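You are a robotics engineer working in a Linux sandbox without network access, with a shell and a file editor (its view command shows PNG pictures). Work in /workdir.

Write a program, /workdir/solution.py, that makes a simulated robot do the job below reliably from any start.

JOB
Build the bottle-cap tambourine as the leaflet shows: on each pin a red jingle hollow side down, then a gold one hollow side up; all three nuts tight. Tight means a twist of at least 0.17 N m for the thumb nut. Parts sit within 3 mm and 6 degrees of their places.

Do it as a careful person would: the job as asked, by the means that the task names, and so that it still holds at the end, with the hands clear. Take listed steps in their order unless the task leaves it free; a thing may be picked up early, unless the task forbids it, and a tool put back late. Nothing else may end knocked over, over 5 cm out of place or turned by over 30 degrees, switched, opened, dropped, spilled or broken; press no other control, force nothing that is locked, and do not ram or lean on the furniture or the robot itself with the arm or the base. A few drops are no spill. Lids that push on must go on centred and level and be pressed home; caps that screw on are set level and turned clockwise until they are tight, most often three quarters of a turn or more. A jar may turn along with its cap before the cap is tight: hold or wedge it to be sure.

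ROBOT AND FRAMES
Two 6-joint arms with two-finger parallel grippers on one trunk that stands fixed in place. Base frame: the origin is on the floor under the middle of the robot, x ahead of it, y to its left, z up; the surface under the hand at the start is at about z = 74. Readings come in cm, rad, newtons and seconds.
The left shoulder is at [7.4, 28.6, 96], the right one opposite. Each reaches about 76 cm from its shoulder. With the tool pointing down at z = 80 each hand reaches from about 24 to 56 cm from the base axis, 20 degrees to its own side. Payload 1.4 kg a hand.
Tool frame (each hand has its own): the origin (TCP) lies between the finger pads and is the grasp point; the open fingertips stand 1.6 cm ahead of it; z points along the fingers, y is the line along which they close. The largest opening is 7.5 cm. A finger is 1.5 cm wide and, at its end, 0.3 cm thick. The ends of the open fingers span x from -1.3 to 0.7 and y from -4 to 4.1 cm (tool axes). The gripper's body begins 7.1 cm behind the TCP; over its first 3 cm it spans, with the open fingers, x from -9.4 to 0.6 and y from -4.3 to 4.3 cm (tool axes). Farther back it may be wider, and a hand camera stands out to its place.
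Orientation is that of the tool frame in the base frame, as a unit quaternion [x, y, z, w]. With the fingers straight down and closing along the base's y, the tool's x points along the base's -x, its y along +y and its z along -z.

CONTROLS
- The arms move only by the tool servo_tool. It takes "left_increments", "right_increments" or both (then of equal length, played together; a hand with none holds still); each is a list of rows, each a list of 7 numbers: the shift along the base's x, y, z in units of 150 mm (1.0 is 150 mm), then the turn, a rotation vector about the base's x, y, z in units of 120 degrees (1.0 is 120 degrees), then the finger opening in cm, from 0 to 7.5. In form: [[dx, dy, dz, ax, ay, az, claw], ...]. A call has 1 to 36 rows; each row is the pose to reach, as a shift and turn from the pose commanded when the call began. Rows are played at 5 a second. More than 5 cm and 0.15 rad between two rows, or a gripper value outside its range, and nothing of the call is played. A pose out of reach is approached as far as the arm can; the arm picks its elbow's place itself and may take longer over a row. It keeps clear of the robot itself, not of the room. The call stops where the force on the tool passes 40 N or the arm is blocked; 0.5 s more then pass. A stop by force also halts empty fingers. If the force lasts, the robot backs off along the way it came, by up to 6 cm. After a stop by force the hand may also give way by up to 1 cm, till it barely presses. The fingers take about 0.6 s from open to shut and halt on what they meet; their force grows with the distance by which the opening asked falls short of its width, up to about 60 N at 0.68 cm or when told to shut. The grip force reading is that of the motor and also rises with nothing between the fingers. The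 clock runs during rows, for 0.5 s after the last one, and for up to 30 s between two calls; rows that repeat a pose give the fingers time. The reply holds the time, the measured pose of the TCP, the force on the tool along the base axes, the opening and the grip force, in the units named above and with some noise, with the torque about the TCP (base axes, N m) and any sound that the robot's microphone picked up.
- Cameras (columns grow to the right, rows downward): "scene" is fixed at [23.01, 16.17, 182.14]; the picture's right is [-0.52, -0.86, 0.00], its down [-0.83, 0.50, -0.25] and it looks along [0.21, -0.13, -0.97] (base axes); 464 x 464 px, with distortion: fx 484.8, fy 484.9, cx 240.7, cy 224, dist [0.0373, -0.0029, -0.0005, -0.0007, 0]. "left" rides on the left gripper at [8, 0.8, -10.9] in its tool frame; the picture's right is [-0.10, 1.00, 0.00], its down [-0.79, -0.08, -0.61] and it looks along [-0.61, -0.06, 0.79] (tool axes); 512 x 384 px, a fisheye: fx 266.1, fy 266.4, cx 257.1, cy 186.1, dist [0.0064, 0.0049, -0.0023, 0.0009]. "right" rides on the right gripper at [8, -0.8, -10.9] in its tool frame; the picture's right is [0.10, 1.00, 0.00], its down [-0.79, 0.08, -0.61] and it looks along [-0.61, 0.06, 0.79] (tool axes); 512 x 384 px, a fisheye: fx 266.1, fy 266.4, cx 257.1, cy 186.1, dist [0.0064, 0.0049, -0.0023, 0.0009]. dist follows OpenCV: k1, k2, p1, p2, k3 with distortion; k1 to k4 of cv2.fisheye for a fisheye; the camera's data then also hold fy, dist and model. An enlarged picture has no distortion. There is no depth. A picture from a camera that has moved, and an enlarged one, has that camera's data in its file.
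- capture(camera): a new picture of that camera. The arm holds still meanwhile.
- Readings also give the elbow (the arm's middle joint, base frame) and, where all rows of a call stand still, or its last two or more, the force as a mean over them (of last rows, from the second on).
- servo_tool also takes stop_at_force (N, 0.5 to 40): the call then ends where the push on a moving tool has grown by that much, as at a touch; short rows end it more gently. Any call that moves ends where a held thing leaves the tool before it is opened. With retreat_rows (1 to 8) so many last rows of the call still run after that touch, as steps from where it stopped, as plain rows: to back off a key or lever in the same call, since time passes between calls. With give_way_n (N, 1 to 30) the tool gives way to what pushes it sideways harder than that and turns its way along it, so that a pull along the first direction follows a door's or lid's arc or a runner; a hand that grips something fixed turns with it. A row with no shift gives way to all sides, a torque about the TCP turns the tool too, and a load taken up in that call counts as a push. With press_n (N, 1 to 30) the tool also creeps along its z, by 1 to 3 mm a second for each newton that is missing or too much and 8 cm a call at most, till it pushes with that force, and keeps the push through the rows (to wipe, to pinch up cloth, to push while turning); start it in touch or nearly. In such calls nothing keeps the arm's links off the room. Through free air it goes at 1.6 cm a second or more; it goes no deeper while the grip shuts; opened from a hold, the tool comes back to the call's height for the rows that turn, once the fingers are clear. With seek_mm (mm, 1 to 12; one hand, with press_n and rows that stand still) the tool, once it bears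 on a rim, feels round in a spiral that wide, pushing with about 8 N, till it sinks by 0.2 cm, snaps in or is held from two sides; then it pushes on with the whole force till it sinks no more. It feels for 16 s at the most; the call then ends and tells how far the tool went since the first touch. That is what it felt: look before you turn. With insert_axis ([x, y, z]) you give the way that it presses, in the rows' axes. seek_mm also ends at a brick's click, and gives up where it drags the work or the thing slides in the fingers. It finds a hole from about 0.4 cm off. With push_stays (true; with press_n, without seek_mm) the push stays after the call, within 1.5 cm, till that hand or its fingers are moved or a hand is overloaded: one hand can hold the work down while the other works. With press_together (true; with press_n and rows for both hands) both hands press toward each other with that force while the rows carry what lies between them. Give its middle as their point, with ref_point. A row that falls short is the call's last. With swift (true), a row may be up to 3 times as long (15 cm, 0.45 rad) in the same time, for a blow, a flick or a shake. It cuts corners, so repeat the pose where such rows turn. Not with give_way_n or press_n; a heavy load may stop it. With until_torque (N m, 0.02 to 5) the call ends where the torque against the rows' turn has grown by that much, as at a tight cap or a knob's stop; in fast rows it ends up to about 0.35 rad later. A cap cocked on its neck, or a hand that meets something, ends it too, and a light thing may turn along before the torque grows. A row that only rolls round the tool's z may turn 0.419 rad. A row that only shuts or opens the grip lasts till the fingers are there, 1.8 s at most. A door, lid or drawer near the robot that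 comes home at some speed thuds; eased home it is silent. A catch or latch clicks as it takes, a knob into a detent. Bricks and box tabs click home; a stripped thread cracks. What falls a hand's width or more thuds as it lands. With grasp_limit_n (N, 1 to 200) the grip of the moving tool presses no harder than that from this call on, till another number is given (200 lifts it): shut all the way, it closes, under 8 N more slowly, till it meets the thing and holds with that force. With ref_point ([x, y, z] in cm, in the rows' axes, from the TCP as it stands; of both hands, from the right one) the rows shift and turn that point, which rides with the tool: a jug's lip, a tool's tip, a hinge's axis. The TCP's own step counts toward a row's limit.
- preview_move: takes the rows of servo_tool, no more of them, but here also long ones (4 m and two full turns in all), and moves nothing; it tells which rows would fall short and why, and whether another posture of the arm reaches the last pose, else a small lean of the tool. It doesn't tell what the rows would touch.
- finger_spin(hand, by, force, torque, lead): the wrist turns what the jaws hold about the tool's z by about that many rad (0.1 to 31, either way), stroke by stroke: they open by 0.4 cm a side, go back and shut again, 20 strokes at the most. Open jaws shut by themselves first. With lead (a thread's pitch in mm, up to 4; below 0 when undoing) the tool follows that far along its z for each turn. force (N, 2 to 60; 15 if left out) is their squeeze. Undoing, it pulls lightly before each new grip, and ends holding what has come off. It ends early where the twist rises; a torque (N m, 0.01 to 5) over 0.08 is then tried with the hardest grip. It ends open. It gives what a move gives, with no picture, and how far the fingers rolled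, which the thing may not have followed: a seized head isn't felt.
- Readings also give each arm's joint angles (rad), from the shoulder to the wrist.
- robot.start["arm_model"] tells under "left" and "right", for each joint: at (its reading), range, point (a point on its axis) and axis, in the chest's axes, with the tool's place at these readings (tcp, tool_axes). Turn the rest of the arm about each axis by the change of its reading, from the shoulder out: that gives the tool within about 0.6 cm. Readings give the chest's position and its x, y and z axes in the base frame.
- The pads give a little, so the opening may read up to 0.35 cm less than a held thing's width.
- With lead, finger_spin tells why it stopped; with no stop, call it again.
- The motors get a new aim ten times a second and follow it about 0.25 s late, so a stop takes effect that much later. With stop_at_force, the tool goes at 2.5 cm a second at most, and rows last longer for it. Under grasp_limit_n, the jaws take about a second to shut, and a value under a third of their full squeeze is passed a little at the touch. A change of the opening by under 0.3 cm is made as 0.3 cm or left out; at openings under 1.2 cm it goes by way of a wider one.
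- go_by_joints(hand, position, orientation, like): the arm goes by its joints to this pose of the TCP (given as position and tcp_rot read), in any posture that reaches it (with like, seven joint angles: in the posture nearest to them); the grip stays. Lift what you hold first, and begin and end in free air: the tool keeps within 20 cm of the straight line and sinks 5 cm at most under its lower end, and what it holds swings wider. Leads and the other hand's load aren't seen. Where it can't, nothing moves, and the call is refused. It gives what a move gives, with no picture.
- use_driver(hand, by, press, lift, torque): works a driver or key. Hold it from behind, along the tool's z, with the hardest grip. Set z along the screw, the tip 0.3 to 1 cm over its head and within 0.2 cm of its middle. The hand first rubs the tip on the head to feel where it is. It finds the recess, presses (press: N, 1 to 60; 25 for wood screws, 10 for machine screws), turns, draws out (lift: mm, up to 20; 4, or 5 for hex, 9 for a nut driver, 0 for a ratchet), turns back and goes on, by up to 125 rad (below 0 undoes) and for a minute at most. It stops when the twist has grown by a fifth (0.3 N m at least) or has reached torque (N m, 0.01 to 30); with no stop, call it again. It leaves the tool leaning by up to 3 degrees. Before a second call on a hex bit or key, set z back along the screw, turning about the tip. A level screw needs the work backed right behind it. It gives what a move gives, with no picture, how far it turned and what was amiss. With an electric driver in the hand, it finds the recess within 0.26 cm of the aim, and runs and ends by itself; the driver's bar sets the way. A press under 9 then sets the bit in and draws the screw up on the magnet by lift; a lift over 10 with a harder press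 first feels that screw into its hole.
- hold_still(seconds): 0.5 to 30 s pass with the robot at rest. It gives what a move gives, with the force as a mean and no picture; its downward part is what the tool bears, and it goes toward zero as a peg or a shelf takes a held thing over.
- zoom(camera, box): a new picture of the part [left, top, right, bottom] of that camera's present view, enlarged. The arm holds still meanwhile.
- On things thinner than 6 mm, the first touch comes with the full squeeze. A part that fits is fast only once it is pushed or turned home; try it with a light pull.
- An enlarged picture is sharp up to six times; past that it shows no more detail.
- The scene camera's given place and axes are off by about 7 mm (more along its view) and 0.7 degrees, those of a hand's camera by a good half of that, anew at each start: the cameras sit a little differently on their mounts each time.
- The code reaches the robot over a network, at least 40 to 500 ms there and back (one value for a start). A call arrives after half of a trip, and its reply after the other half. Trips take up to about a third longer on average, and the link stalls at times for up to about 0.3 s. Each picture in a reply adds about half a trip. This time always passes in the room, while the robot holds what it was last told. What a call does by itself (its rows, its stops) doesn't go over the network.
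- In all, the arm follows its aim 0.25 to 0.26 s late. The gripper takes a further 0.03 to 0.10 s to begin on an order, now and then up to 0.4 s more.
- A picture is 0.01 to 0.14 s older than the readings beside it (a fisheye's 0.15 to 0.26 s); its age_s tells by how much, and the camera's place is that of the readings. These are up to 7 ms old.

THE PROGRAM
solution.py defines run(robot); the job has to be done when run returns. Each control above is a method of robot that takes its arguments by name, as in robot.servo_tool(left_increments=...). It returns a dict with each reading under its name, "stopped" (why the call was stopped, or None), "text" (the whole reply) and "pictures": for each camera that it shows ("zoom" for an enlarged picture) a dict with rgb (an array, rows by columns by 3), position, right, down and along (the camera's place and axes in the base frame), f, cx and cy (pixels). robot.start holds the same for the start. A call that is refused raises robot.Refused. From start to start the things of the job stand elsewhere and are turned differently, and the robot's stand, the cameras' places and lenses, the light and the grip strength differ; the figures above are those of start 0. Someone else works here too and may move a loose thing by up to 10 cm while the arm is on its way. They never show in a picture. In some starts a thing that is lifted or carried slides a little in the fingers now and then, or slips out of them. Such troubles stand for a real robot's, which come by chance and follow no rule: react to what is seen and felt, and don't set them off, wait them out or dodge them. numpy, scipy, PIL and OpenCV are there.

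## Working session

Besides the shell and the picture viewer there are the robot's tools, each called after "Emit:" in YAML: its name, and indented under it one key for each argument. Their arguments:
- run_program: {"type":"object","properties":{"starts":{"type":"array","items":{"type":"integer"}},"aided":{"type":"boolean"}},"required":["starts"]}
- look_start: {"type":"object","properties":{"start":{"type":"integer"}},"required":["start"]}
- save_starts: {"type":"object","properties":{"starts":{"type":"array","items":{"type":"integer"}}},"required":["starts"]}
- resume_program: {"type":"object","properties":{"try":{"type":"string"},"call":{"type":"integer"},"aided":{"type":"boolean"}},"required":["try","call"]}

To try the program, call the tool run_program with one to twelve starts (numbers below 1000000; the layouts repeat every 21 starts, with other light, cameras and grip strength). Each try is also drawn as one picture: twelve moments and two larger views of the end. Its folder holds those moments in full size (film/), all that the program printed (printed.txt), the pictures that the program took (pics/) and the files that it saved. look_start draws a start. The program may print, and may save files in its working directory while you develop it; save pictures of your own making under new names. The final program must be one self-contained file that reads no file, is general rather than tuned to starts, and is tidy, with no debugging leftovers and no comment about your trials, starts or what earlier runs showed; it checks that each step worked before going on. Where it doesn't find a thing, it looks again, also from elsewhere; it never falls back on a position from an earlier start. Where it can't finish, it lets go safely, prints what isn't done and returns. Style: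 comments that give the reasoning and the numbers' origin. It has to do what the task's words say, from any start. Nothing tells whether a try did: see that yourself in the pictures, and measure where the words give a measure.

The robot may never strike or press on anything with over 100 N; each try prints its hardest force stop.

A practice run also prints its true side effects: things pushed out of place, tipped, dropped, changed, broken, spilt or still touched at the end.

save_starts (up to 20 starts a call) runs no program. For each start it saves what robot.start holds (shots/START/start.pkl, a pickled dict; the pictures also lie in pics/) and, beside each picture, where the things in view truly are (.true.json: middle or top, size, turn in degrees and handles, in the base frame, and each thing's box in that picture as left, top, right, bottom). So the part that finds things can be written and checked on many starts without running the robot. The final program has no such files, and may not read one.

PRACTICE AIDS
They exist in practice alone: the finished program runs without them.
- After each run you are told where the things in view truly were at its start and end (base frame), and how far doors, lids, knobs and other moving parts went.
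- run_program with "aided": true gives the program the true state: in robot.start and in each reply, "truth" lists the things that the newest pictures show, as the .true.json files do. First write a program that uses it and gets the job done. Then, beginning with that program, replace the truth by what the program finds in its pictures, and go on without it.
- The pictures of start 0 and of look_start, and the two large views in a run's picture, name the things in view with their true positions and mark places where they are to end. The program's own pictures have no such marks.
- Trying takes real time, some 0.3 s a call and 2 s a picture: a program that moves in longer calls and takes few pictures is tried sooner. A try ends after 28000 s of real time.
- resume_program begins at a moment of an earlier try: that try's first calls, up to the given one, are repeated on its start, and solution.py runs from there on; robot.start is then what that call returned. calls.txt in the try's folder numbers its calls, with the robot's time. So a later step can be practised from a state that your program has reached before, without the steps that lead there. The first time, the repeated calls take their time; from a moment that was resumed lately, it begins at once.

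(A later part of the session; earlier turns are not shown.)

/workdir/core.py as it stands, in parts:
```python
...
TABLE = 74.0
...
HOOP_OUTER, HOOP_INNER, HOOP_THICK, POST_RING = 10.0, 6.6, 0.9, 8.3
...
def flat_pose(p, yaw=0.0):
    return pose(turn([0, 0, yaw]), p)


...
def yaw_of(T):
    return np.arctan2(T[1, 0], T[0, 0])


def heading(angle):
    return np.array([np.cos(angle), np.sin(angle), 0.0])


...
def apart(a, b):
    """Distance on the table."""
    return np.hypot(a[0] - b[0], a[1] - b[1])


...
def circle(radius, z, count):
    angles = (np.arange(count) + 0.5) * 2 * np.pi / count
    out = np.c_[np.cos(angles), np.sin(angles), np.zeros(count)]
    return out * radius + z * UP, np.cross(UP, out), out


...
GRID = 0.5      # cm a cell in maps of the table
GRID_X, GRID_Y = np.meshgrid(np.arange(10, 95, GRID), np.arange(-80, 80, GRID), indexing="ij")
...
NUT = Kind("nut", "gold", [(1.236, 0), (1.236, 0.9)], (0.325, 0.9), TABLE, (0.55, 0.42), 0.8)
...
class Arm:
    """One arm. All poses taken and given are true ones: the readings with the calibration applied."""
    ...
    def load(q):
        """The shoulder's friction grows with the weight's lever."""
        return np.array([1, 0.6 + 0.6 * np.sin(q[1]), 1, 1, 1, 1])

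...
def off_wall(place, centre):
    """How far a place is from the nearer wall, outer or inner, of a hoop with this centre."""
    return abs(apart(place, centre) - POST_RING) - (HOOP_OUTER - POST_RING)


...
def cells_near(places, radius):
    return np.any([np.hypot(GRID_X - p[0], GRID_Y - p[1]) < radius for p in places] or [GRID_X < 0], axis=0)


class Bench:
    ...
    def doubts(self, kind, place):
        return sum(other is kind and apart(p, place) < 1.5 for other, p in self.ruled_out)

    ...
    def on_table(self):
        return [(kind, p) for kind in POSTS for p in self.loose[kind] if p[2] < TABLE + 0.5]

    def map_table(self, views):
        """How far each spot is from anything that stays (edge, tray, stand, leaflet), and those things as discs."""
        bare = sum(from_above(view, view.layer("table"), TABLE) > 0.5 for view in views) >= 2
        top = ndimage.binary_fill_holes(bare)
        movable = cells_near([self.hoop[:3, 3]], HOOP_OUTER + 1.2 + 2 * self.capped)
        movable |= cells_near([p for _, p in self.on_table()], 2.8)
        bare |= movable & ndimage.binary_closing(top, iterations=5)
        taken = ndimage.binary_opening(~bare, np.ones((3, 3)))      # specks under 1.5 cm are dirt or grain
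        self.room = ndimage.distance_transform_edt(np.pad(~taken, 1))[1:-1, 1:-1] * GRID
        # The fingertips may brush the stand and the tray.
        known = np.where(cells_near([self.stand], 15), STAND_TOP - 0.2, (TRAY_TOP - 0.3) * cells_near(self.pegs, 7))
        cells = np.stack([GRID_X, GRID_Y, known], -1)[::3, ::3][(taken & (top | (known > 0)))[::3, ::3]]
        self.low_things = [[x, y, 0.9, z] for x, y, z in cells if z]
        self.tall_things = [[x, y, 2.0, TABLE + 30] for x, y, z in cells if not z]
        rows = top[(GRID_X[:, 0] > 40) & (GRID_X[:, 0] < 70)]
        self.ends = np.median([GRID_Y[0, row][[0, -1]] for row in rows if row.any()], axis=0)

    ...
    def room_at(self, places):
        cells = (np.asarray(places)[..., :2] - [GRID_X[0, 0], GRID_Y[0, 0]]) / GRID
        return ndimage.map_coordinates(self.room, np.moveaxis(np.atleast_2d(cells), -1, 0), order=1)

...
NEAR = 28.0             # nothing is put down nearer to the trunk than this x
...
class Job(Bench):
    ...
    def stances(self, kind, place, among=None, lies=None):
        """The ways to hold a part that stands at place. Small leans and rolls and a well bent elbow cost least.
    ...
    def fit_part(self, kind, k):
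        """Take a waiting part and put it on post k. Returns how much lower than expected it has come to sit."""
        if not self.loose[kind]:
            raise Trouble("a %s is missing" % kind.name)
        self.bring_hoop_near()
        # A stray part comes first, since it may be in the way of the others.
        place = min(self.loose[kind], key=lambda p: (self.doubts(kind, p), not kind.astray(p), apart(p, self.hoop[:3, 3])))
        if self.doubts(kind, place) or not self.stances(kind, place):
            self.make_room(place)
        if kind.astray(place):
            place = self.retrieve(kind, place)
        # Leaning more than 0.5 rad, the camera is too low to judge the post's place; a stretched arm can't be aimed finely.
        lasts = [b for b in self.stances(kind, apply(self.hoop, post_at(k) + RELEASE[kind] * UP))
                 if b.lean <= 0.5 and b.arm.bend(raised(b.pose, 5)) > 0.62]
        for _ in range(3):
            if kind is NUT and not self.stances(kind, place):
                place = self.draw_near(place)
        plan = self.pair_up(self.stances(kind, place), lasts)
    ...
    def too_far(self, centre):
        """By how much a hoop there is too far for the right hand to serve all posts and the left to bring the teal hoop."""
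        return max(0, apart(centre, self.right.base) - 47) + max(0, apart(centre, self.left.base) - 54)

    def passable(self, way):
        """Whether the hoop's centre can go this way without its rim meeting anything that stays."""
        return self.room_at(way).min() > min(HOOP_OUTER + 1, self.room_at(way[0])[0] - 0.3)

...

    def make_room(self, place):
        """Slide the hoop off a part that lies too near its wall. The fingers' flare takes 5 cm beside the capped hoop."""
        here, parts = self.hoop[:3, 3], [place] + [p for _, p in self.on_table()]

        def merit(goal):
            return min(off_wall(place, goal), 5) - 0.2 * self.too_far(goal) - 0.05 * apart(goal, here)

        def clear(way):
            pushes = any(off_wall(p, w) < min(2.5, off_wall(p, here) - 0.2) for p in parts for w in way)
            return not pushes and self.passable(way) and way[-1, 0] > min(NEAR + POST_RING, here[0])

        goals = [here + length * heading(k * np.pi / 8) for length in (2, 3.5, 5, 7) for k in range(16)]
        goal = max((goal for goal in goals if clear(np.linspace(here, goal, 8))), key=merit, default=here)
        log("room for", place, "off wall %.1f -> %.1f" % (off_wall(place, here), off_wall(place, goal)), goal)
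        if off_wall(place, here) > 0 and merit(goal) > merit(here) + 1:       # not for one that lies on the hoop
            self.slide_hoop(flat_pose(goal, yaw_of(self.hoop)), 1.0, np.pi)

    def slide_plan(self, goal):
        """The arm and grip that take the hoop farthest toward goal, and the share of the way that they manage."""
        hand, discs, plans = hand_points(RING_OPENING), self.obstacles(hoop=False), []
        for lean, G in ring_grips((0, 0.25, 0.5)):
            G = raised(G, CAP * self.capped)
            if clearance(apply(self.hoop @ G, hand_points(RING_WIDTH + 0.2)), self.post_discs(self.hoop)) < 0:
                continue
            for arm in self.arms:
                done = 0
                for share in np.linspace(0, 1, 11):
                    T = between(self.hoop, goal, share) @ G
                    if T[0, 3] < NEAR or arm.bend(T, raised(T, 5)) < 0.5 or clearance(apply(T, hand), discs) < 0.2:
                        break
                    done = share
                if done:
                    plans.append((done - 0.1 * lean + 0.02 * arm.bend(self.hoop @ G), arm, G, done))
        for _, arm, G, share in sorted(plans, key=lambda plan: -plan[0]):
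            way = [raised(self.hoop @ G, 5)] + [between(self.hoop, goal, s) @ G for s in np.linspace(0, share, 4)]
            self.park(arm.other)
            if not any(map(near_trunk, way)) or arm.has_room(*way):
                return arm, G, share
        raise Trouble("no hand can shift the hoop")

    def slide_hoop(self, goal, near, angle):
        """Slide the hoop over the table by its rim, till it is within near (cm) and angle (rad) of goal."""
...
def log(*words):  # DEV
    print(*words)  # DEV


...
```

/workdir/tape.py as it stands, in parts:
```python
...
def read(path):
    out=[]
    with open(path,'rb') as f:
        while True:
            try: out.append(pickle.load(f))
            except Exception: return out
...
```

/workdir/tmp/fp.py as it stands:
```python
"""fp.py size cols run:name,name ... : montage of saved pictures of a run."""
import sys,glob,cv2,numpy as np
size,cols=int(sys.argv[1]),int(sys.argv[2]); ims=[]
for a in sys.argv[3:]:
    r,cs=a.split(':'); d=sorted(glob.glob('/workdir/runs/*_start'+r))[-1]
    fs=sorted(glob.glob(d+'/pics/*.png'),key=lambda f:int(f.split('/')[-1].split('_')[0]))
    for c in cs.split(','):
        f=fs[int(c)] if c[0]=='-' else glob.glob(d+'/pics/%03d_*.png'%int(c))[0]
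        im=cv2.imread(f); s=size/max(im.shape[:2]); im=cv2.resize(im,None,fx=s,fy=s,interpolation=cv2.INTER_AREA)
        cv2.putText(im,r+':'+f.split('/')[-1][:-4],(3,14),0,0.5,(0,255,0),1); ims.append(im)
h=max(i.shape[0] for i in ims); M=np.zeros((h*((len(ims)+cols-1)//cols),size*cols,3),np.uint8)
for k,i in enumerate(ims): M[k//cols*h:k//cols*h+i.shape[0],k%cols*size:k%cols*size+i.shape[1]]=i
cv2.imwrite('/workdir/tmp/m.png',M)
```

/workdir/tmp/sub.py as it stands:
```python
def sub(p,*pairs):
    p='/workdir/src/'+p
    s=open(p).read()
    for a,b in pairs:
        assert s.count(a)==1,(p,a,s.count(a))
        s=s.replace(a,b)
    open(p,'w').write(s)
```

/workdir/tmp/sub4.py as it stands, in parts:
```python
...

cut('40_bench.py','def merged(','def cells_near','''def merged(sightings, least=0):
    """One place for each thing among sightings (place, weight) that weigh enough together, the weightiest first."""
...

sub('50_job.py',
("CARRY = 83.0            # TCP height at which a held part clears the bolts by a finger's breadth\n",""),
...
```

Emit:
run_program:
  starts: [158,208,212,213]

```text
start 158: the program ran to its end; ended at 1169 s after 591 calls; force stops 0; side effects: tamb upper is still touched; tamb nut is still touched; picture: runs/040_start158/film.png
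truly, at the start (base frame, cm): pinned hoop middle [52.9, -0.2, 76.6], turned 94.0 degrees; teal hoop middle [42.9, 24.0, 75.9], turned -94.0 degrees; red jingle middle [55.1, -16.7, 76.5], turned -98.0 degrees; gold jingle middle [60.6, -17.5, 77.0], turned -98.0 degrees; red jingle middle [54.4, -21.9, 76.5], turned -75.0 degrees; gold jingle middle [59.9, -22.6, 77.0], turned -75.0 degrees; red jingle middle [53.7, -27.0, 76.5], turned -52.0 degrees; gold jingle middle [59.2, -27.8, 77.0], turned -52.0 degrees; red jingle middle [53.0, -32.2, 76.5], turned -29.0 degrees; gold jingle middle [58.5, -32.9, 77.0], turned -29.0 degrees; red jingle middle [52.3, -37.3, 76.5], turned -6.0 degrees; gold jingle middle [57.8, -38.1, 77.0], turned -6.0 degrees; spacer bead middle [28.5, 41.1, 75.1], turned 44.0 degrees; spacer bead middle [31.6, 49.5, 75.1], turned 88.0 degrees; spacer bead middle [40.0, 39.1, 75.1], turned 78.0 degrees; thumb nut middle [31.1, -16.8, 74.4], turned 163.0 degrees
truly, at the end (base frame, cm): pinned hoop middle [43.8, -7.0, 76.6], turned 4.0 degrees; teal hoop middle [43.7, -6.9, 77.5], turned 139.0 degrees; red jingle middle [52.2, -6.5, 75.2], turned -165.0 degrees; gold jingle middle [52.1, -6.5, 75.9], turned -161.0 degrees; red jingle middle [49.4, -0.8, 75.2], turned -134.0 degrees; gold jingle middle [49.3, -0.8, 75.9], turned -124.0 degrees; red jingle middle [37.6, -1.6, 75.2], turned -116.0 degrees; red jingle middle [35.4, -7.6, 75.2], turned -93.0 degrees; gold jingle middle [35.5, -7.7, 75.9], turned -93.0 degrees; red jingle middle [44.4, -15.4, 75.2], turned -57.0 degrees; gold jingle middle [44.4, -15.4, 75.9], turned -57.0 degrees; spacer bead middle [43.3, 1.3, 75.9], turned -120.0 degrees; spacer bead middle [38.2,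 -13.2, 76.0], turned -79.0 degrees; spacer bead middle [49.9, -12.5, 76.0], turned -58.0 degrees; thumb nut middle [38.3, -13.3, 78.4], turned 169.0 degrees; thumb nut middle [33.9, -38.2, 74.4], turned -11.0 degrees
cap

start 208: the program ran to its end; ended at 1188 s after 509 calls; force stops 0; side effects: none; picture: runs/040_start208/film.png
truly, at the start (base frame, cm): pinned hoop middle [51.5, 3.1, 76.6], turned -66.0 degrees; teal hoop middle [50.8, 37.3, 75.9], turned -74.0 degrees; red jingle middle [47.8, -17.5, 76.5], turned -87.0 degrees; gold jingle middle [53.4, -17.2, 77.0], turned -87.0 degrees; red jingle middle [48.1, -22.7, 76.5], turned -64.0 degrees; gold jingle middle [53.7, -22.4, 77.0], turned -64.0 degrees; red jingle middle [48.4, -27.9, 76.5], turned -41.0 degrees; gold jingle middle [54.0, -27.6, 77.0], turned -41.0 degrees; red jingle middle [48.7, -33.1, 76.5], turned -18.0 degrees; gold jingle middle [54.2, -32.8, 77.0], turned -18.0 degrees; red jingle middle [48.9, -38.2, 76.5], turned 5.0 degrees; gold jingle middle [54.5, -37.9, 77.0], turned 5.0 degrees; spacer bead middle [44.3, 21.5, 75.1], turned 157.0 degrees; spacer bead middle [34.9, 42.8, 75.1], turned 137.0 degrees; spacer bead middle [29.0, 20.0, 75.1], turned -7.0 degrees; thumb nut middle [68.3, -30.4, 74.4], turned 30.0 degrees
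truly, at the end (base frame, cm): pinned hoop middle [39.4, 1.7, 76.6], turned 16.0 degrees; teal hoop middle [39.4, 1.8, 77.5], turned -28.0 degrees; red jingle middle [47.5, 3.9, 75.2], turned -78.0 degrees; gold jingle middle [53.4, -17.2, 77.0], turned -87.0 degrees; red jingle middle [48.1, -22.7, 76.5], turned -64.0 degrees; gold jingle middle [53.7, -22.4, 77.0], turned -64.0 degrees; red jingle middle [48.4, -27.9, 76.5], turned -41.0 degrees; gold jingle middle [53.9, -27.6, 77.0], turned -41.0 degrees; red jingle middle [48.6, -33.1, 76.5], turned -18.0 degrees; gold jingle middle [54.2, -32.8, 77.0], turned -18.0 degrees; red jingle middle [48.9, -38.3, 76.5], turned 5.0 degrees; gold jingle middle [54.5, -38.0, 77.0], turned 5.0 degrees; spacer bead middle [46.7, -2.4, 76.0], turned -161.0 degrees; spacer bead middle [35.5, -5.6, 76.0], turned 72.0 degrees; spacer bead middle [37.2, 9.7, 76.0], turned 76.0 degrees; thumb nut middle [68.3, -30.4, 74.4], turned 30.0 degrees
The tambourine is built, with all three nuts tight.
The tambourine is built, with all three nuts tight.
The tambourine is built, with all three nuts tight.
The tambourine is built, with all three nuts tight.
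The tambourine is built, with all three nuts tight.

start 212: the program ran to its end; ended at 1125 s after 455 calls; force stops 0; side effects: none; picture: runs/040_start212/film.png
truly, at the start (base frame, cm): pinned hoop middle [47.2, 4.2, 76.6], turned -81.0 degrees; teal hoop middle [49.8, 28.9, 75.9], turned -91.0 degrees; red jingle middle [48.5, -14.8, 76.5], turned -88.0 degrees; gold jingle middle [54.1, -14.6, 77.0], turned -88.0 degrees; gold jingle middle [54.3, -19.8, 77.0], turned -65.0 degrees; red jingle middle [48.9, -25.2, 76.5], turned -42.0 degrees; gold jingle middle [54.5, -25.0, 77.0], turned -42.0 degrees; red jingle middle [49.1, -30.4, 76.5], turned -19.0 degrees; gold jingle middle [54.7, -30.2, 77.0], turned -19.0 degrees; red jingle middle [49.3, -35.6, 76.5], turned 4.0 degrees; gold jingle middle [54.9, -35.4, 77.0], turned 4.0 degrees; spacer bead middle [34.3, 26.6, 75.1], turned 158.0 degrees; spacer bead middle [47.6, 43.1, 75.1], turned 81.0 degrees; spacer bead middle [31.4, -3.7, 75.1], turned -160.0 degrees; thumb nut middle [68.5, -33.6, 74.4], turned -40.0 degrees; thumb nut middle [52.1, -48.6, 74.4], turned 83.0 degrees
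truly, at the end (base frame, cm): pinned hoop middle [38.1, -3.5, 76.6], turned 15.0 degrees; teal hoop middle [38.1, -3.5, 77.5], turned -29.0 degrees; red jingle middle [48.5, -14.8, 76.5], turned -88.0 degrees; gold jingle middle [54.1, -14.6, 77.0], turned -88.0 degrees; red jingle middle [48.7, -20.0, 76.5], turned -65.0 degrees; gold jingle middle [54.3, -19.8, 77.0], turned -65.0 degrees; red jingle middle [48.9, -25.2, 76.5], turned -42.0 degrees; gold jingle middle [54.5, -25.0, 77.0], turned -42.0 degrees; red jingle middle [49.1, -30.4, 76.5], turned -19.0 degrees; gold jingle middle [54.7, -30.2, 77.0], turned -19.0 degrees; red jingle middle [49.3, -35.6, 76.5], turned 4.0 degrees; gold jingle middle [54.9, -35.4, 77.0], turned 4.0 degrees; spacer bead middle [36.0, 4.5, 76.0], turned -133.0 degrees; spacer bead middle [34.0, -10.7, 76.0], turned 105.0 degrees; spacer bead middle [45.3, -7.7, 76.0], turned -109.0 degrees; thumb nut middle [45.3, -7.7, 79.0], turned 94.0 degrees
The tambourine is built, with all three nuts tight.
The tambourine is built, with all three nuts tight.
Trouble: no nut stands at [ 30. -12.]
Trouble: the right fingers shut at 0.0 cm instead of 2.5
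The tambourine is built, with all three nuts tight.
Trouble nut inside no nut stands at [ 30. -12.]
The tambourine is built, with all three nuts tight.

start 213: the program ran to its end; ended at 1069 s after 488 calls; force stops 0; side effects: none; picture: runs/040_start213/film.png
truly, at the start (base frame, cm): pinned hoop middle [55.8, 6.4, 76.6], turned 96.0 degrees; teal hoop middle [46.5, 32.8, 75.9], turned -88.0 degrees; red jingle middle [41.0, -10.3, 76.5], turned -88.0 degrees; gold jingle middle [46.6, -10.2, 77.0], turned -88.0 degrees; red jingle middle [41.2, -15.5, 76.5], turned -65.0 degrees; gold jingle middle [46.8, -15.4, 77.0], turned -65.0 degrees; red jingle middle [41.3, -20.7, 76.5], turned -42.0 degrees; gold jingle middle [46.9, -20.6, 77.0], turned -42.0 degrees; red jingle middle [41.5, -25.9, 76.5], turned -19.0 degrees; gold jingle middle [47.0, -25.8, 77.0], turned -19.0 degrees; red jingle middle [41.6, -31.1, 76.5], turned 4.0 degrees; gold jingle middle [47.2, -31.0, 77.0], turned 4.0 degrees; spacer bead middle [41.8, 14.2, 75.1], turned -58.0 degrees; spacer bead middle [36.4, 10.9, 75.1], turned 178.0 degrees; spacer bead middle [30.6, 45.2, 75.1], turned 145.0 degrees; thumb nut middle [28.5, -18.2, 74.4], turned -94.0 degrees
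truly, at the end (base frame, cm): pinned hoop middle [35.8, 8.5, 76.6], turned 32.0 degrees; teal hoop middle [35.8, 8.5, 77.5], turned 166.0 degrees; red jingle middle [41.0, -10.3, 76.5], turned -88.0 degrees; gold jingle middle [46.6, -10.2, 77.0], turned -88.0 degrees; red jingle middle [41.2, -15.5, 76.5], turned -65.0 degrees; gold jingle middle [46.8, -15.4, 77.0], turned -65.0 degrees; red jingle middle [41.3, -20.7, 76.5], turned -42.0 degrees; gold jingle middle [46.9, -20.6, 77.0], turned -42.0 degrees; red jingle middle [41.5, -25.9, 76.5], turned -19.0 degrees; gold jingle middle [47.0, -25.8, 77.0], turned -19.0 degrees; red jingle middle [41.6, -31.1, 76.5], turned 4.0 degrees; gold jingle middle [47.2, -31.0, 77.0], turned 4.0 degrees; spacer bead middle [43.9, 6.7, 76.0], turned -128.0 degrees; spacer bead middle [31.4, 15.6, 76.0], turned 100.0 degrees; spacer bead middle [34.0, 0.4, 76.0], turned 13.0 degrees; thumb nut middle [31.5, 15.6, 79.0], turned 152.0 degrees
Trouble: no bead stands at [36. 11.]
The tambourine is built, with all three nuts tight.
Trouble bead no hand can move the bead at [29. 46.]
The tambourine is built, with all three nuts tight.
Trouble nut outside no hand can move the nut at [ 32. -10.]
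The tambourine is built, with all three nuts tight.
Trouble: the right fingers meet something on their way down
The tambourine is built, with all three nuts tight.
```

```bash
cd /workdir; cp tmp/final_v2.py solution.py; for s in 208 212 213; do echo == $s; grep -n "TEST\|WEDGED\|room for\|TROUBLE\|\] slide\|no plan\|\] tip\|examined\|draw\|stray\|work place\|nut from\|ferry" runs/040_start$s/log.txt | cut -c1-190; done; echo; grep -n "TROUBLE\|room for" runs/040_start158/log.txt
```

```text
== 208
8:[42] TEST jingle
9:[42] work place [45.  -4.  74.9] 0
10:[43] slide [-6.32 -6.3 ] -0 left share 1.0 t 47.4
19:[66] slide [-2.56  4.44] 0 right share 1.0 t 155.5
24:[76] WEDGED red jingle [45.75 -3.16 74.  ] [43.18  0.93 74.9 ] 1.7729709852323543
26:[110]     stray red jingle [45.5 -3.  74.3] votes 9.4 unchecked [45.5 -3.  74.3] 9.4
32:[118]    examined red jingle 4 voted [45.5 -2.5 74.3] fit [45.44 -2.86 74.36] axis [ 0.   -0.01  1.  ] share 0.69
74:[174] TEST bead
75:[175] ferry to [30.  12.5 74. ]
80:[187] slide [-4.81  4.3 ] 0 right share 1.0 t 323.2
85:[198] WEDGED bead [30.  12.5 74. ] [38.28  5.19 74.9 ] 1.0443691827790964
125:[278] TEST nut outside
126:[278] ferry to [ 40.  -12.5  74. ]
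127:[278] nut from [ 39.05 -22.59  74.  ] right lean 0.0 roll 0.0 t 584.0
131:[290] slide [ 0.67 -6.54] 0 left share 1.0 t 638.6
136:[302] slide [-0.1  -1.22] -2 right share 1.0 t 671.0
141:[313] WEDGED nut [ 40.  -12.5  74. ] [38.88 -0.94 74.9 ] 1.6170062835473544
147:[347] room for [ 39.79 -12.29  74.  ] off wall 1.4 -> 4.9 [38.77  2.61 74.9 ]
148:[347] slide [0.  3.5] 0 right share 1.0 t 797.4
153:[358] nut from [ 39.79 -12.29  74.  ] right lean 0.1 roll -0.5 t 827.0
168:[375] TEST nut inside
169:[375] nut from [ 38.6  -35.98  74.  ] right lean 0.0 roll 0.0 t 870.7
173:[387] slide [ 2.73 -4.73] 0 left share 1.0 t 756.9
178:[398] slide [ 0.8  -0.47] -0 right share 1.0 t 904.1
183:[409] WEDGED nut [38.72  1.87 74.  ] [41.24 -2.71 74.9 ] 1.3786151759503742
188:[443]     stray nut [38.   2.  74.8] votes 3.8 unchecked [38.   2.  74.8] 3.8
190:[443] slide [0. 0.] 77 right share 1.0 t 1022.9
195:[453] room for [38.    2.   74.35] off wall 1.0 -> 5.5 [39.12  1.87 74.9 ]
196:[453] slide [-1.91  4.62] -0 right share 1.0 t 1050.1
201:[464] slide [-0.3   1.04] 2 left share 1.0 t 982.3
206:[485]    examined nut 4 voted [38.5  1.5 74.8] fit [38.42  1.75 74.69] axis [0.02 0.02 1.  ] share 0.60
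207:[485] nut from [38.42  1.75 74.  ] left lean 0.1 roll 0.0 t 1127.0
== 212
8:[42] work place [45.  -3.  74.9] 0
9:[43] slide [-2.95 -5.51] -0 left share 1.0 t 51.2
41:[92] TEST bead
46:[104] slide [-5.7  0. ] 0 right share 1.0 t 188.3
51:[114] WEDGED bead [44.74 -2.59 74.  ] [38.88 -2.73 74.9 ] 0.7365545699273719
55:[148]     stray bead [44.5 -2.5 74.8] votes 8.1 unchecked [44.5 -2.5 74.8] 8.1
59:[148] room for [44.5 -2.5 73.7] off wall 1.0 -> 4.7 [43.57 -0.87 74.9 ]
60:[148] slide [4.62 1.91] 0 right share 1.0 t 361.2
66:[167]    examined bead 4 voted [44.5 -2.5 75.3] fit [44.25 -2.69 75.24] axis [ 0.01 -0.    1.  ] share 0.78
80:[188] work place [43.22 -0.86 74.9 ] 0
99:[217] TEST nut outside
100:[218] ferry to [ 30.  -12.5  74. ]
101:[218] nut from [ 38.94 -40.98  74.  ] right lean 0.0 roll 0.0 t 473.9
105:[229] slide [-4.85 -4.21] 0 right share 1.0 t 558.5
110:[239] WEDGED nut [ 30.  -12.5  74. ] [38.38 -4.96 74.9 ] 1.2742904320538724
116:[275] nut from [ 30.06 -12.43  74.  ] left lean 0.0 roll -1.5 t 613.5
118:[278] TROUBLE ['a nut'] no nut stands at [ 30. -12.] 
125:[313] ferry to [ 45.  -47.5  74. ]
126:[313] nut from [ 67.58 -36.31  74.  ] right lean 0.6 roll 0.0 t 757.6
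131:[319] TROUBLE ['a nut'] the right fingers shut at 0.0 cm instead of 2.5 
138:[354] ferry to [ 45.  -47.5  74. ]
139:[354] nut from [ 67.54 -36.33  74.  ] right lean 0.7 roll 0.0 t 860.8
143:[365] nut from [ 45.  -47.5  74. ] right lean 0.1 roll 0.0 t 898.4
158:[383] TEST nut inside
159:[384] nut from [ 30.07 -12.4   74.1 ] left lean 0.1 roll -1.5 t 817.2
161:[387] TROUBLE no nut stands at [ 30. -12.]
166:[422]     stray nut [ 30.  -12.5  74.8] votes 2.0 unchecked [ 30.  -12.5  74.8] 2.0
168:[422] slide [0. 0.] 97 right share 1.0 t 1030.0
173:[432] nut from [ 50.75 -50.65  74.  ] right lean 0.2 roll 0.0 t 1061.5
== 213
8:[42] work place [38.   4.  74.9] 3
9:[43] ferry to [35. 20. 74.]
14:[54] ferry to [ 32.5 -10.   74. ]
17:[56] TROUBLE ['a bead'] no bead stands at [36. 11.] 
25:[90] work place [38.   4.  74.9] 2
26:[91] ferry to [30.  37.5 74. ]
31:[103] ferry to [ 32.5 -10.   74. ]
32:[103] nut from [34.5  -2.32 74.  ] right lean 0.0 roll 0.0 t 199.3
36:[115] slide [-17.15  -3.29] 0 left share 1.0 t 227.9
67:[162] TEST bead
68:[162] TROUBLE no hand can move the bead at [29. 46.]
75:[195] room for [29.2  45.78 74.1 ] off wall 32.5 -> 30.9 [36.62  5.57 74.9 ]
76:[204]    examined bead 3 voted [29.  46.  75.3] fit [29.19 45.72 75.36] axis [0.03 0.01 1.  ] share 0.49
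107:[250] TEST nut outside
108:[250] TROUBLE no hand can move the nut at [ 32. -10.]
114:[284] slide [0. 0.] 64 left share 1.0 t 564.8
119:[297] nut from [ 28.21 -17.81  74.  ] right lean 0.0 roll 0.0 t 612.2
134:[314] TEST nut inside
135:[314] nut from [ 32.03 -10.58  74.1 ] left lean 0.1 roll 0.0 t 649.0
139:[326] slide [-2.73  4.73] 0 left share 1.0 t 707.8
144:[337] slide [-0.33  0.89] 2 left share 1.0 t 731.7
149:[348] slide [-0.24  0.65] 1 left share 1.0 t 750.0
154:[359] slide [-0.18  0.54] 1 left share 1.0 t 769.5
159:[369] WEDGED nut [37.89  4.37 74.  ] [35.37  8.68 74.9 ] 1.605947173776582
164:[402]     stray nut [37.5  5.  75.3] votes 4.7 unchecked [37.5  5.  75.3] 4.7
166:[404] slide [0. 0.] -125 left share 1.0 t 815.7
171:[415] room for [37.5   5.   74.85] off wall 1.9 -> 1.7 [37.02  9.83 74.9 ]
172:[425]    examined nut 4 voted [38.   4.  74.3] fit [37.87  4.54 74.82] axis [-0. -0.  1.] share 0.62
173:[426] tip right lean 0.0 0.0 roll 1.5 0.0 cost 7.7 0.0 [32.5 -7.5 74. ] t 863.6
177:[432] TROUBLE ['a nut'] the right fingers meet something on their way down 
184:[467] nut from [ 48.64 -37.57  74.  ] right lean 0.1 roll 0.0 t 1011.9
```

```bash
cd /workdir; sed -n 159,186p runs/040_start213/log.txt | cut -c1-170; ls runs/040_start213/*.pkl; cat > tmp/room_d.py <<'EOF'
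import sys; sys.path.insert(0,'/workdir')
import harness, core, glob, numpy as np, cv2
from core import *
cks=sorted(glob.glob('runs/040_start213/ck_[0-9]*.pkl'),key=lambda f:int(f.split('_')[-1][:-4]))
f=[c for c in cks if int(c.split('_')[-1][:-4])>=430][0]; print(f)
job=harness.load(f,None)
here=job.hoop[:3,3]; print(here, job.room_at(here), job.loose[NUT], job.too_far(here))
for k in range(16):
    print(k, [ (round(float(job.room_at(here+l*heading(k*np.pi/8))[0]),1), round(off_wall([37.5,5],here+l*heading(k*np.pi/8)),1)) for l in (2,3.5,5)])
im=np.clip(job.room*16,0,255).astype(np.uint8); im=cv2.cvtColor(im,cv2.COLOR_GRAY2BGR); im[job.room==0]=(120,0,0)
im=cv2.resize(im,None,fx=4,fy=4,interpolation=cv2.INTER_NEAREST)
c=((here[:2]-[GRID_X[0,0],GRID_Y[0,0]])/GRID*4).astype(int); cv2.circle(im,(int(c[1]),int(c[0])),80,(0,255,0),1)
cv2.imwrite('tmp/m.png',im[::-1,::-1])
EOF
./py tmp/room_d.py
```

```text
[369] WEDGED nut [37.89  4.37 74.  ] [35.37  8.68 74.9 ] 1.605947173776582
[402] hoop [35.24  8.9  74.9 ] 156
[402]     red jingle [[40.5, -9.9, 76.2], [40.7, -15.1, 76.2], [40.9, -20.3, 76.2], [41.2, -25.6, 76.2], [41.4, -30.8, 76.2]]
[402]     gold jingle [[46.1, -9.8, 76.7], [46.8, -20.5, 76.7], [46.9, -25.2, 76.7], [47.2, -30.5, 76.7], [46.6, -15.2, 76.7]]
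[402]     bead []
[402]     stray nut [37.5  5.  75.3] votes 4.7 unchecked [37.5  5.  75.3] 4.7
[402]     nut [[48.6, -37.6, 74.0], [37.5, 5.0, 74.8]]
[404] slide [0. 0.] -125 left share 1.0 t 815.7
[406]    hoop [-0.01 -0.4   0.24] [-0.33 -0.14 -0.53] share 0.79 margin 1.0
[408]    grip off [-0.05 -0.02 -0.05]
[409]    width 3.5 28.4
[415]    hoop [0.05 0.1  0.22] [-0.08  0.49  0.19] share 0.83 margin 1.0
[415] room for [37.5   5.   74.85] off wall 1.9 -> 1.7 [37.02  9.83 74.9 ]
[425]    examined nut 4 voted [38.   4.  74.3] fit [37.87  4.54 74.82] axis [-0. -0.  1.] share 0.62
[426] tip right lean 0.0 0.0 roll 1.5 0.0 cost 7.7 0.0 [32.5 -7.5 74. ] t 863.6
[429]    again [ 0.1   0.11 -0.08] share 0.36
[431]    grip off [ 0.28 -0.01  3.59]
[432]    grip off [ 0.31 -0.02  3.58]
[432] TROUBLE ['a nut'] the right fingers meet something on their way down 
[432] checkpoint
[467] hoop [35.26  9.31 74.9 ] 32
[467]     red jingle [[40.5, -9.9, 76.2], [40.8, -15.1, 76.2], [41.1, -20.3, 76.2], [41.3, -25.6, 76.2], [41.4, -30.8, 76.2]]
[467]     gold jingle [[46.2, -9.8, 76.7], [47.2, -30.8, 76.7], [47.0, -25.8, 76.7], [46.9, -20.5, 76.7], [46.7, -15.1, 76.7]]
[467]     bead []
[467]     nut [[48.6, -37.6, 74.0], [37.9, 4.2, 74.1]]
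[467] nut from [ 48.64 -37.57  74.  ] right lean 0.1 roll 0.0 t 1011.9
[469]    found nut 1 [ 0.05 -0.1  -0.14] share 0.83
[471]    grip off [-0.03 -0.01 -0.02]
runs/040_start213/ck_141.pkl
runs/040_start213/ck_160.pkl
runs/040_start213/ck_223.pkl
runs/040_start213/ck_248.pkl
runs/040_start213/ck_312.pkl
runs/040_start213/ck_432.pkl
runs/040_start213/ck_486.pkl
runs/040_start213/ck_56.pkl
runs/040_start213/ck_start.pkl
runs/040_start213/tape.pkl
runs/040_start213/ck_432.pkl
[35.17  9.07 74.9 ] [5.67] [array([ 48.6 , -37.59,  74.  ]), array([37.87,  4.54, 74.  ])] 1.7561563231130535
0 [(5.1, np.float64(2.5)), (4.3, np.float64(2.4)), (3.7, np.float64(1.7))]
1 [(5.9, np.float64(1.7)), (5.6, np.float64(1.1)), (5.6, np.float64(0.2))]
2 [(6.6, np.float64(1.0)), (6.9, np.float64(0.1)), (7.5, np.float64(-1.1))]
3 [(6.5, np.float64(0.5)), (7.2, np.float64(-0.8)), (8.2, np.float64(-1.3))]
4 [(5.7, np.float64(0.1)), (6.0, np.float64(-1.3)), (6.7, np.float64(-0.6))]
5 [(4.9, np.float64(-0.1)), (4.7, np.float64(-1.6)), (4.9, np.float64(-0.3))]
6 [(4.3, np.float64(-0.0)), (3.4, np.float64(-1.5)), (3.0, np.float64(-0.4))]
7 [(3.8, np.float64(0.2)), (2.4, np.float64(-1.2)), (1.2, np.float64(-0.8))]
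8 [(3.7, np.float64(0.7)), (2.2, np.float64(-0.5)), (0.7, np.float64(-1.6))]
9 [(3.8, np.float64(1.3)), (2.5, np.float64(0.4)), (1.4, np.float64(-0.7))]
10 [(4.3, np.float64(2.0)), (3.5, np.float64(1.5)), (3.3, np.float64(0.7))]
11 [(5.0, np.float64(2.8)), (4.7, np.float64(2.8)), (4.7, np.float64(2.3))]
12 [(4.9, np.float64(3.5)), (3.8, np.float64(4.2)), (2.8, np.float64(4.1))]
13 [(4.5, np.float64(3.9)), (3.1, np.float64(5.3)), (1.7, np.float64(5.9))]
14 [(4.3, np.float64(3.8)), (2.8, np.float64(5.0)), (1.3, np.float64(5.3))]
15 [(4.5, np.float64(3.3)), (3.4, np.float64(3.7)), (2.1, np.float64(3.5))]
```

View /workdir/tmp/m.png

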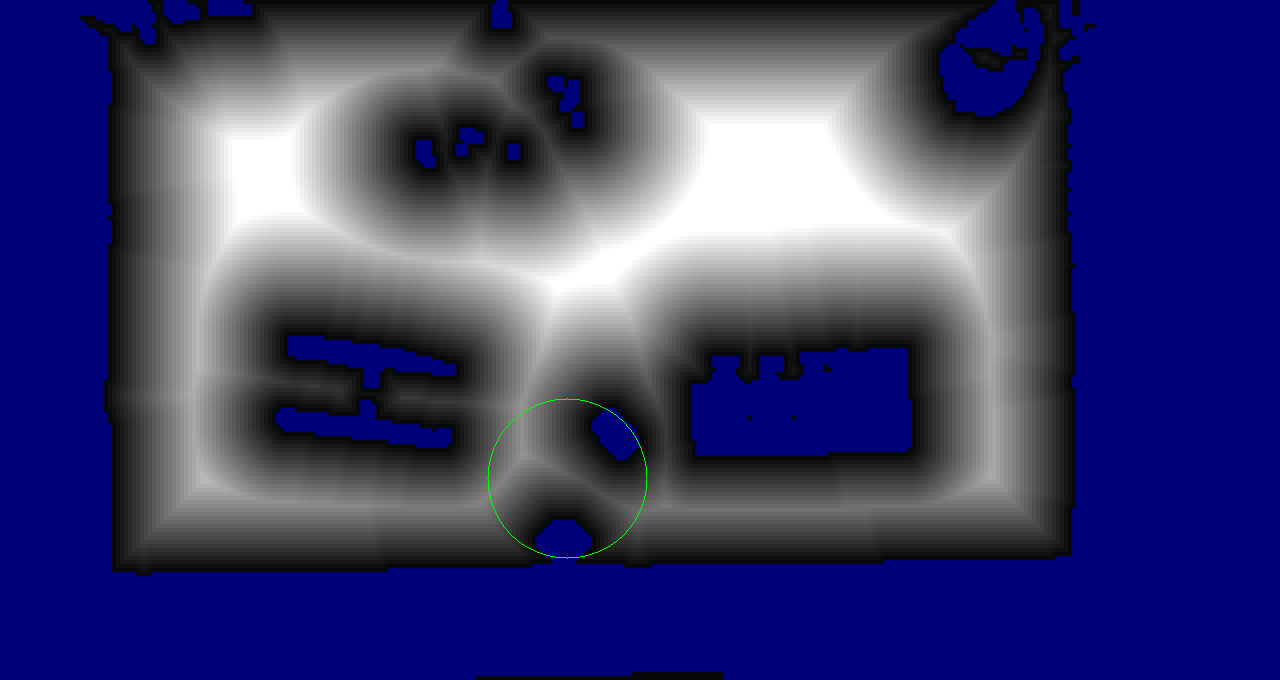

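```bash
cd /workdir/tmp; cat > e.py <<'EOF'
from sub import sub
sub('40_bench.py',
('''        bare |= movable & ndimage.binary_closing(top, iterations=5)
''','''        bare |= movable & ndimage.binary_closing(top, iterations=5)
        bare |= cells_near([self.hoop[:3, 3]], HOOP_OUTER)      # near the table's edge the hoop leaves a bay in top
'''))
s=open('../src/50_job.py').read()
a=s.index('    def make_room('); b=s.index('    def slide_plan(')
s=s[:a]+'''    def make_room(self, kind, place):
        """Slide the hoop off a part that its wall hides or keeps the fingers from; their flare takes up to 5 cm."""
        here, parts = self.hoop[:3, 3], [place] + [p for _, p in self.on_table()]
        if off_wall(place, here) < 0:       # it lies on the hoop
            return
        if off_wall(place, here) > 2.5 and self.stances(kind, place) and not self.doubts(kind, place):
            return

        def merit(goal):
            return min(off_wall(place, goal), 5) - 0.2 * self.too_far(goal) - 0.05 * apart(goal, here)

        def clear(way):
            pushes = any(off_wall(p, w) < min(2.5, off_wall(p, here) - 0.2) for p in parts for w in way)
            return not pushes and self.passable(way) and way[-1, 0] > min(NEAR + POST_RING, here[0])

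        goals = [here + length * heading(k * np.pi / 8) for length in (2, 3.5, 5, 7) for k in range(16)]
        goal = max((goal for goal in goals if clear(np.linspace(here, goal, 8))), key=merit, default=here)
        log("room for", place, "off wall %.1f -> %.1f" % (off_wall(place, here), off_wall(place, goal)), goal)
        if merit(goal) > merit(here) + 1:
            self.slide_hoop(flat_pose(goal, yaw_of(self.hoop)), 1.0, np.pi)

'''+s[b:]
open('../src/50_job.py','w').write(s)
sub('50_job.py',
('''        if self.doubts(kind, place) or not self.stances(kind, place):
            self.make_room(place)
''','''        self.make_room(kind, place)
'''))
EOF
python3 e.py; cd ..; ./build.sh
cat > tmp/room_t.py <<'EOF'
import sys; sys.path.insert(0,'/workdir')
import harness, core, glob, numpy as np
from core import *
core.log=lambda *w:None
Arm.has_room=lambda s,*p:True
Job.park=lambda s,a:None
for d in sorted(glob.glob('runs/040_start*')):
    cks=sorted(glob.glob(d+'/ck_[0-9]*.pkl'),key=lambda f:int(f.split('_')[-1][:-4]))
    job=harness.load(cks[-1],None)
    taken=ndimage.binary_opening((job.room==0)&~cells_near([job.hoop[:3,3]],HOOP_OUTER),np.ones((3,3)))
    job.room=ndimage.distance_transform_edt(np.pad(~taken, 1))[1:-1, 1:-1] * GRID
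    job.ruled_out=[]
    H=job.hoop.copy(); out=[]
    for r in (11.3,5.3):
        row=''
        for k in range(12):
            job.hoop=H.copy(); p=np.r_[(H[:3,3]+r*heading(k*np.pi/6))[:2],TABLE]
            if r>10 and job.room_at(p)[0]<1.2: row+=' ---'; continue
            job.loose[NUT]=[p]
            def slide(goal,a,b):
                job.slide_plan(goal); job.hoop=goal
            job.slide_hoop=slide
            try: job.make_room(NUT,p)
            except Trouble as t: row+=' TRB'; continue
            row+=' %s%.0f%s'%('+' if job.stances(NUT,p) else '!',apart(job.hoop[:3,3],H[:3,3]),'f' if job.too_far(job.hoop[:3,3])>2 else ' ')
        out.append(row)
    print(d[5:],H[:2,3].round(0),job.room_at(H[:3,3]).round(1),' |'.join(out),flush=True)
EOF
./py tmp/room_t.py
```

```text
040_start158 [44. -5.] [12.]  +5  +5  +5  +5  +7  +5f +5f +4  +5  +5  +5  +5  | +5f +4  +4  +4  +5  +5  +5  +5  +5  +4  !0  !0 
040_start208 [39.  1.] [15.3]  +7  +5  +5  +5  +5  +5  +5  +5  +5  +5  +5  +5  | +4  +4  +4  +4  +5  +3  +2  +3  +5  +5  +5  +5 
```

```bash
cd /workdir; python3 - <<'EOF'
import glob,json
fs=sorted(glob.glob('runs/039_start150/pics/*.json'),key=lambda f:int(f.split('/')[-1].split('_')[0]))
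for f in fs:
    n=f.split('/')[-1][:-5]; i=int(n.split('_')[0])
    if 380<i<960 and 'left' in n:
        j=json.load(open(f)); 
        if j['position'][2]<100: print(n,j['position'],[round(x,2) for x in j['along']],end=' | ')
EOF
```

```text
382_left [35.46, 36.99, 95.88] [0.21, -0.57, -0.79] | 423_left [37.43, 24.38, 94.3] [-0.27, -0.54, -0.8] | 426_left [28.8, 14.04, 90.19] [0.49, 0.42, -0.77] | 433_left [28.71, 13.93, 95.55] [0.47, 0.43, -0.77] | 435_left [25.01, 5.91, 91.35] [0.62, 0.31, -0.72] | 437_left [25.18, 5.23, 91.76] [0.62, 0.31, -0.72] | 446_left [25.22, 5.12, 91.75] [0.63, 0.3, -0.72] | 448_left [25.17, 5.21, 91.74] [0.63, 0.3, -0.72] | 450_left [25.12, 5.21, 91.18] [0.62, 0.31, -0.72] | 453_left [25.19, 5.27, 91.72] [0.63, 0.3, -0.72] | 456_left [25.05, 5.34, 91.1] [0.62, 0.3, -0.72] | 459_left [25.09, 5.17, 91.75] [0.63, 0.31, -0.71] | 461_left [25.02, 5.22, 91.08] [0.62, 0.31, -0.72] | 464_left [25.07, 5.1, 91.61] [0.63, 0.31, -0.71] | 467_left [25.13, 5.1, 91.48] [0.63, 0.31, -0.71] | 469_left [25.17, 5.09, 91.58] [0.63, 0.31, -0.71] | 471_left [25.07, 5.11, 90.97] [0.62, 0.31, -0.72] | 515_left [37.15, 23.99, 94.3] [-0.27, -0.54, -0.8] | 518_left [28.42, 14.29, 90.21] [0.51, 0.39, -0.77] | 524_left [28.26, 14.23, 95.47] [0.49, 0.4, -0.77] | 526_left [25.05, 5.84, 91.38] [0.63, 0.31, -0.71] | 528_left [25.04, 5.3, 91.65] [0.63, 0.3, -0.72] | 532_left [25.08, 5.3, 91.63] [0.63, 0.3, -0.72] | 534_left [25.02, 5.29, 91.12] [0.63, 0.3, -0.72] | 538_left [25.1, 5.46, 91.69] [0.63, 0.3, -0.71] | 541_left [25.1, 5.35, 91.66] [0.64, 0.29, -0.71] | 543_left [24.98, 5.37, 90.98] [0.63, 0.3, -0.72] | 546_left [25.23, 5.22, 91.68] [0.64, 0.3, -0.71] | 550_left [25.15, 5.23, 91.76] [0.63, 0.3, -0.71] | 552_left [25.23, 5.16, 91.74] [0.63, 0.3, -0.71] | 554_left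 [25.13, 5.17, 91.09] [0.62, 0.31, -0.72] | 557_left [25.13, 4.89, 91.54] [0.63, 0.32, -0.71] | 564_left [25.11, 4.98, 91.43] [0.64, 0.32, -0.7] | 566_left [25.15, 4.94, 90.93] [0.63, 0.33, -0.71] | 610_left [36.65, 23.92, 94.28] [-0.27, -0.54, -0.8] | 613_left [28.09, 14.54, 90.22] [0.52, 0.38, -0.77] | 658_left [36.07, 23.78, 94.41] [-0.27, -0.54, -0.8] | 661_left [32.79, 22.21, 90.65] [-0.09, -0.61, -0.79] | 667_left [32.89, 22.06, 95.88] [-0.09, -0.61, -0.79] | 669_left [39.18, 14.45, 92.87] [-0.47, -0.35, -0.81] | 671_left [39.15, 14.12, 92.98] [-0.47, -0.35, -0.81] | 678_left [39.24, 13.93, 93.13] [-0.46, -0.35, -0.82] | 680_left [39.34, 14.01, 92.62] [-0.46, -0.35, -0.82] | 683_left [39.36, 13.93, 93.29] [-0.46, -0.35, -0.81] | 692_left [39.31, 14.03, 93.25] [-0.46, -0.36, -0.81] | 694_left [39.3, 14.01, 92.41] [-0.47, -0.35, -0.81] | 698_left [39.31, 13.5, 93.46] [-0.45, -0.34, -0.82] | 704_left [39.23, 13.59, 93.51] [-0.45, -0.34, -0.83] | 707_left [39.23, 13.57, 93.47] [-0.45, -0.34, -0.82] | 709_left [39.26, 13.58, 92.66] [-0.46, -0.33, -0.82] | 712_left [39.55, 13.31, 93.3] [-0.47, -0.33, -0.82] | 754_left [36.15, 23.36, 94.39] [-0.26, -0.54, -0.8] | 756_left [32.85, 21.68, 90.57] [-0.08, -0.61, -0.79] | 762_left [32.79, 21.78, 96.0] [-0.1, -0.6, -0.79] | 764_left [31.94, 12.79, 93.03] [-0.16, -0.53, -0.83] | 766_left [31.81, 12.59, 93.34] [-0.16, -0.53, -0.84] | 769_left [31.86, 12.49, 93.38] [-0.15, -0.53, -0.83] | 776_left [31.98, 12.48, 93.47] [-0.16, -0.52, -0.84] | 779_left [32.06, 12.42, 93.55] [-0.16, -0.52, -0.84] | 781_left [32.01, 12.4, 93.0] [-0.16, -0.51, -0.85] | 784_left [32.08, 12.44, 93.56] [-0.16, -0.53, -0.83] | 792_left [31.95, 12.42, 93.78] [-0.14, -0.52, -0.84] | 801_left [31.92, 12.4, 93.73] [-0.15, -0.53, -0.84] | 816_left [32.09, 11.96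, 93.8] [-0.16, -0.5, -0.85] | 818_left [32.1, 11.97, 93.92] [-0.16, -0.49, -0.86] | 820_left [32.06, 11.98, 93.29] [-0.17, -0.48, -0.86] | 823_left [32.22, 12.15, 93.9] [-0.16, -0.49, -0.85] | 828_left [32.11, 12.11, 93.85] [-0.16, -0.5, -0.85] | 830_left [32.07, 12.11, 93.19] [-0.16, -0.49, -0.86] | 873_left [35.84, 23.54, 94.45] [-0.26, -0.54, -0.8] | 875_left [32.53, 21.7, 90.7] [-0.07, -0.61, -0.79] | 881_left [32.53, 21.76, 95.98] [-0.09, -0.6, -0.79] | 883_left [39.4, 13.92, 93.55] [-0.43, -0.28, -0.86] | 885_left [39.46, 13.77, 93.79] [-0.43, -0.29, -0.86] | 887_left [39.36, 13.72, 93.88] [-0.43, -0.29, -0.86] | 889_left [39.37, 13.74, 93.79] [-0.43, -0.29, -0.86] | 891_left [39.45, 13.73, 93.85] [-0.43, -0.29, -0.86] | 894_left [39.49, 13.7, 93.91] [-0.42, -0.3, -0.86] | 896_left [39.5, 13.72, 92.24] [-0.44, -0.29, -0.85] | 900_left [39.58, 13.64, 95.62] [-0.43, -0.29, -0.86] | 903_left [41.21, 13.06, 95.46] [-0.52, -0.27, -0.81] | 912_left [38.05, 13.47, 95.57] [-0.44, -0.4, -0.8] | 
```

```bash
cd /workdir; ./py tmp/fp.py 512 3 150:423,448,450,566,680,820,830,894,896
```

```text
(no output)
```

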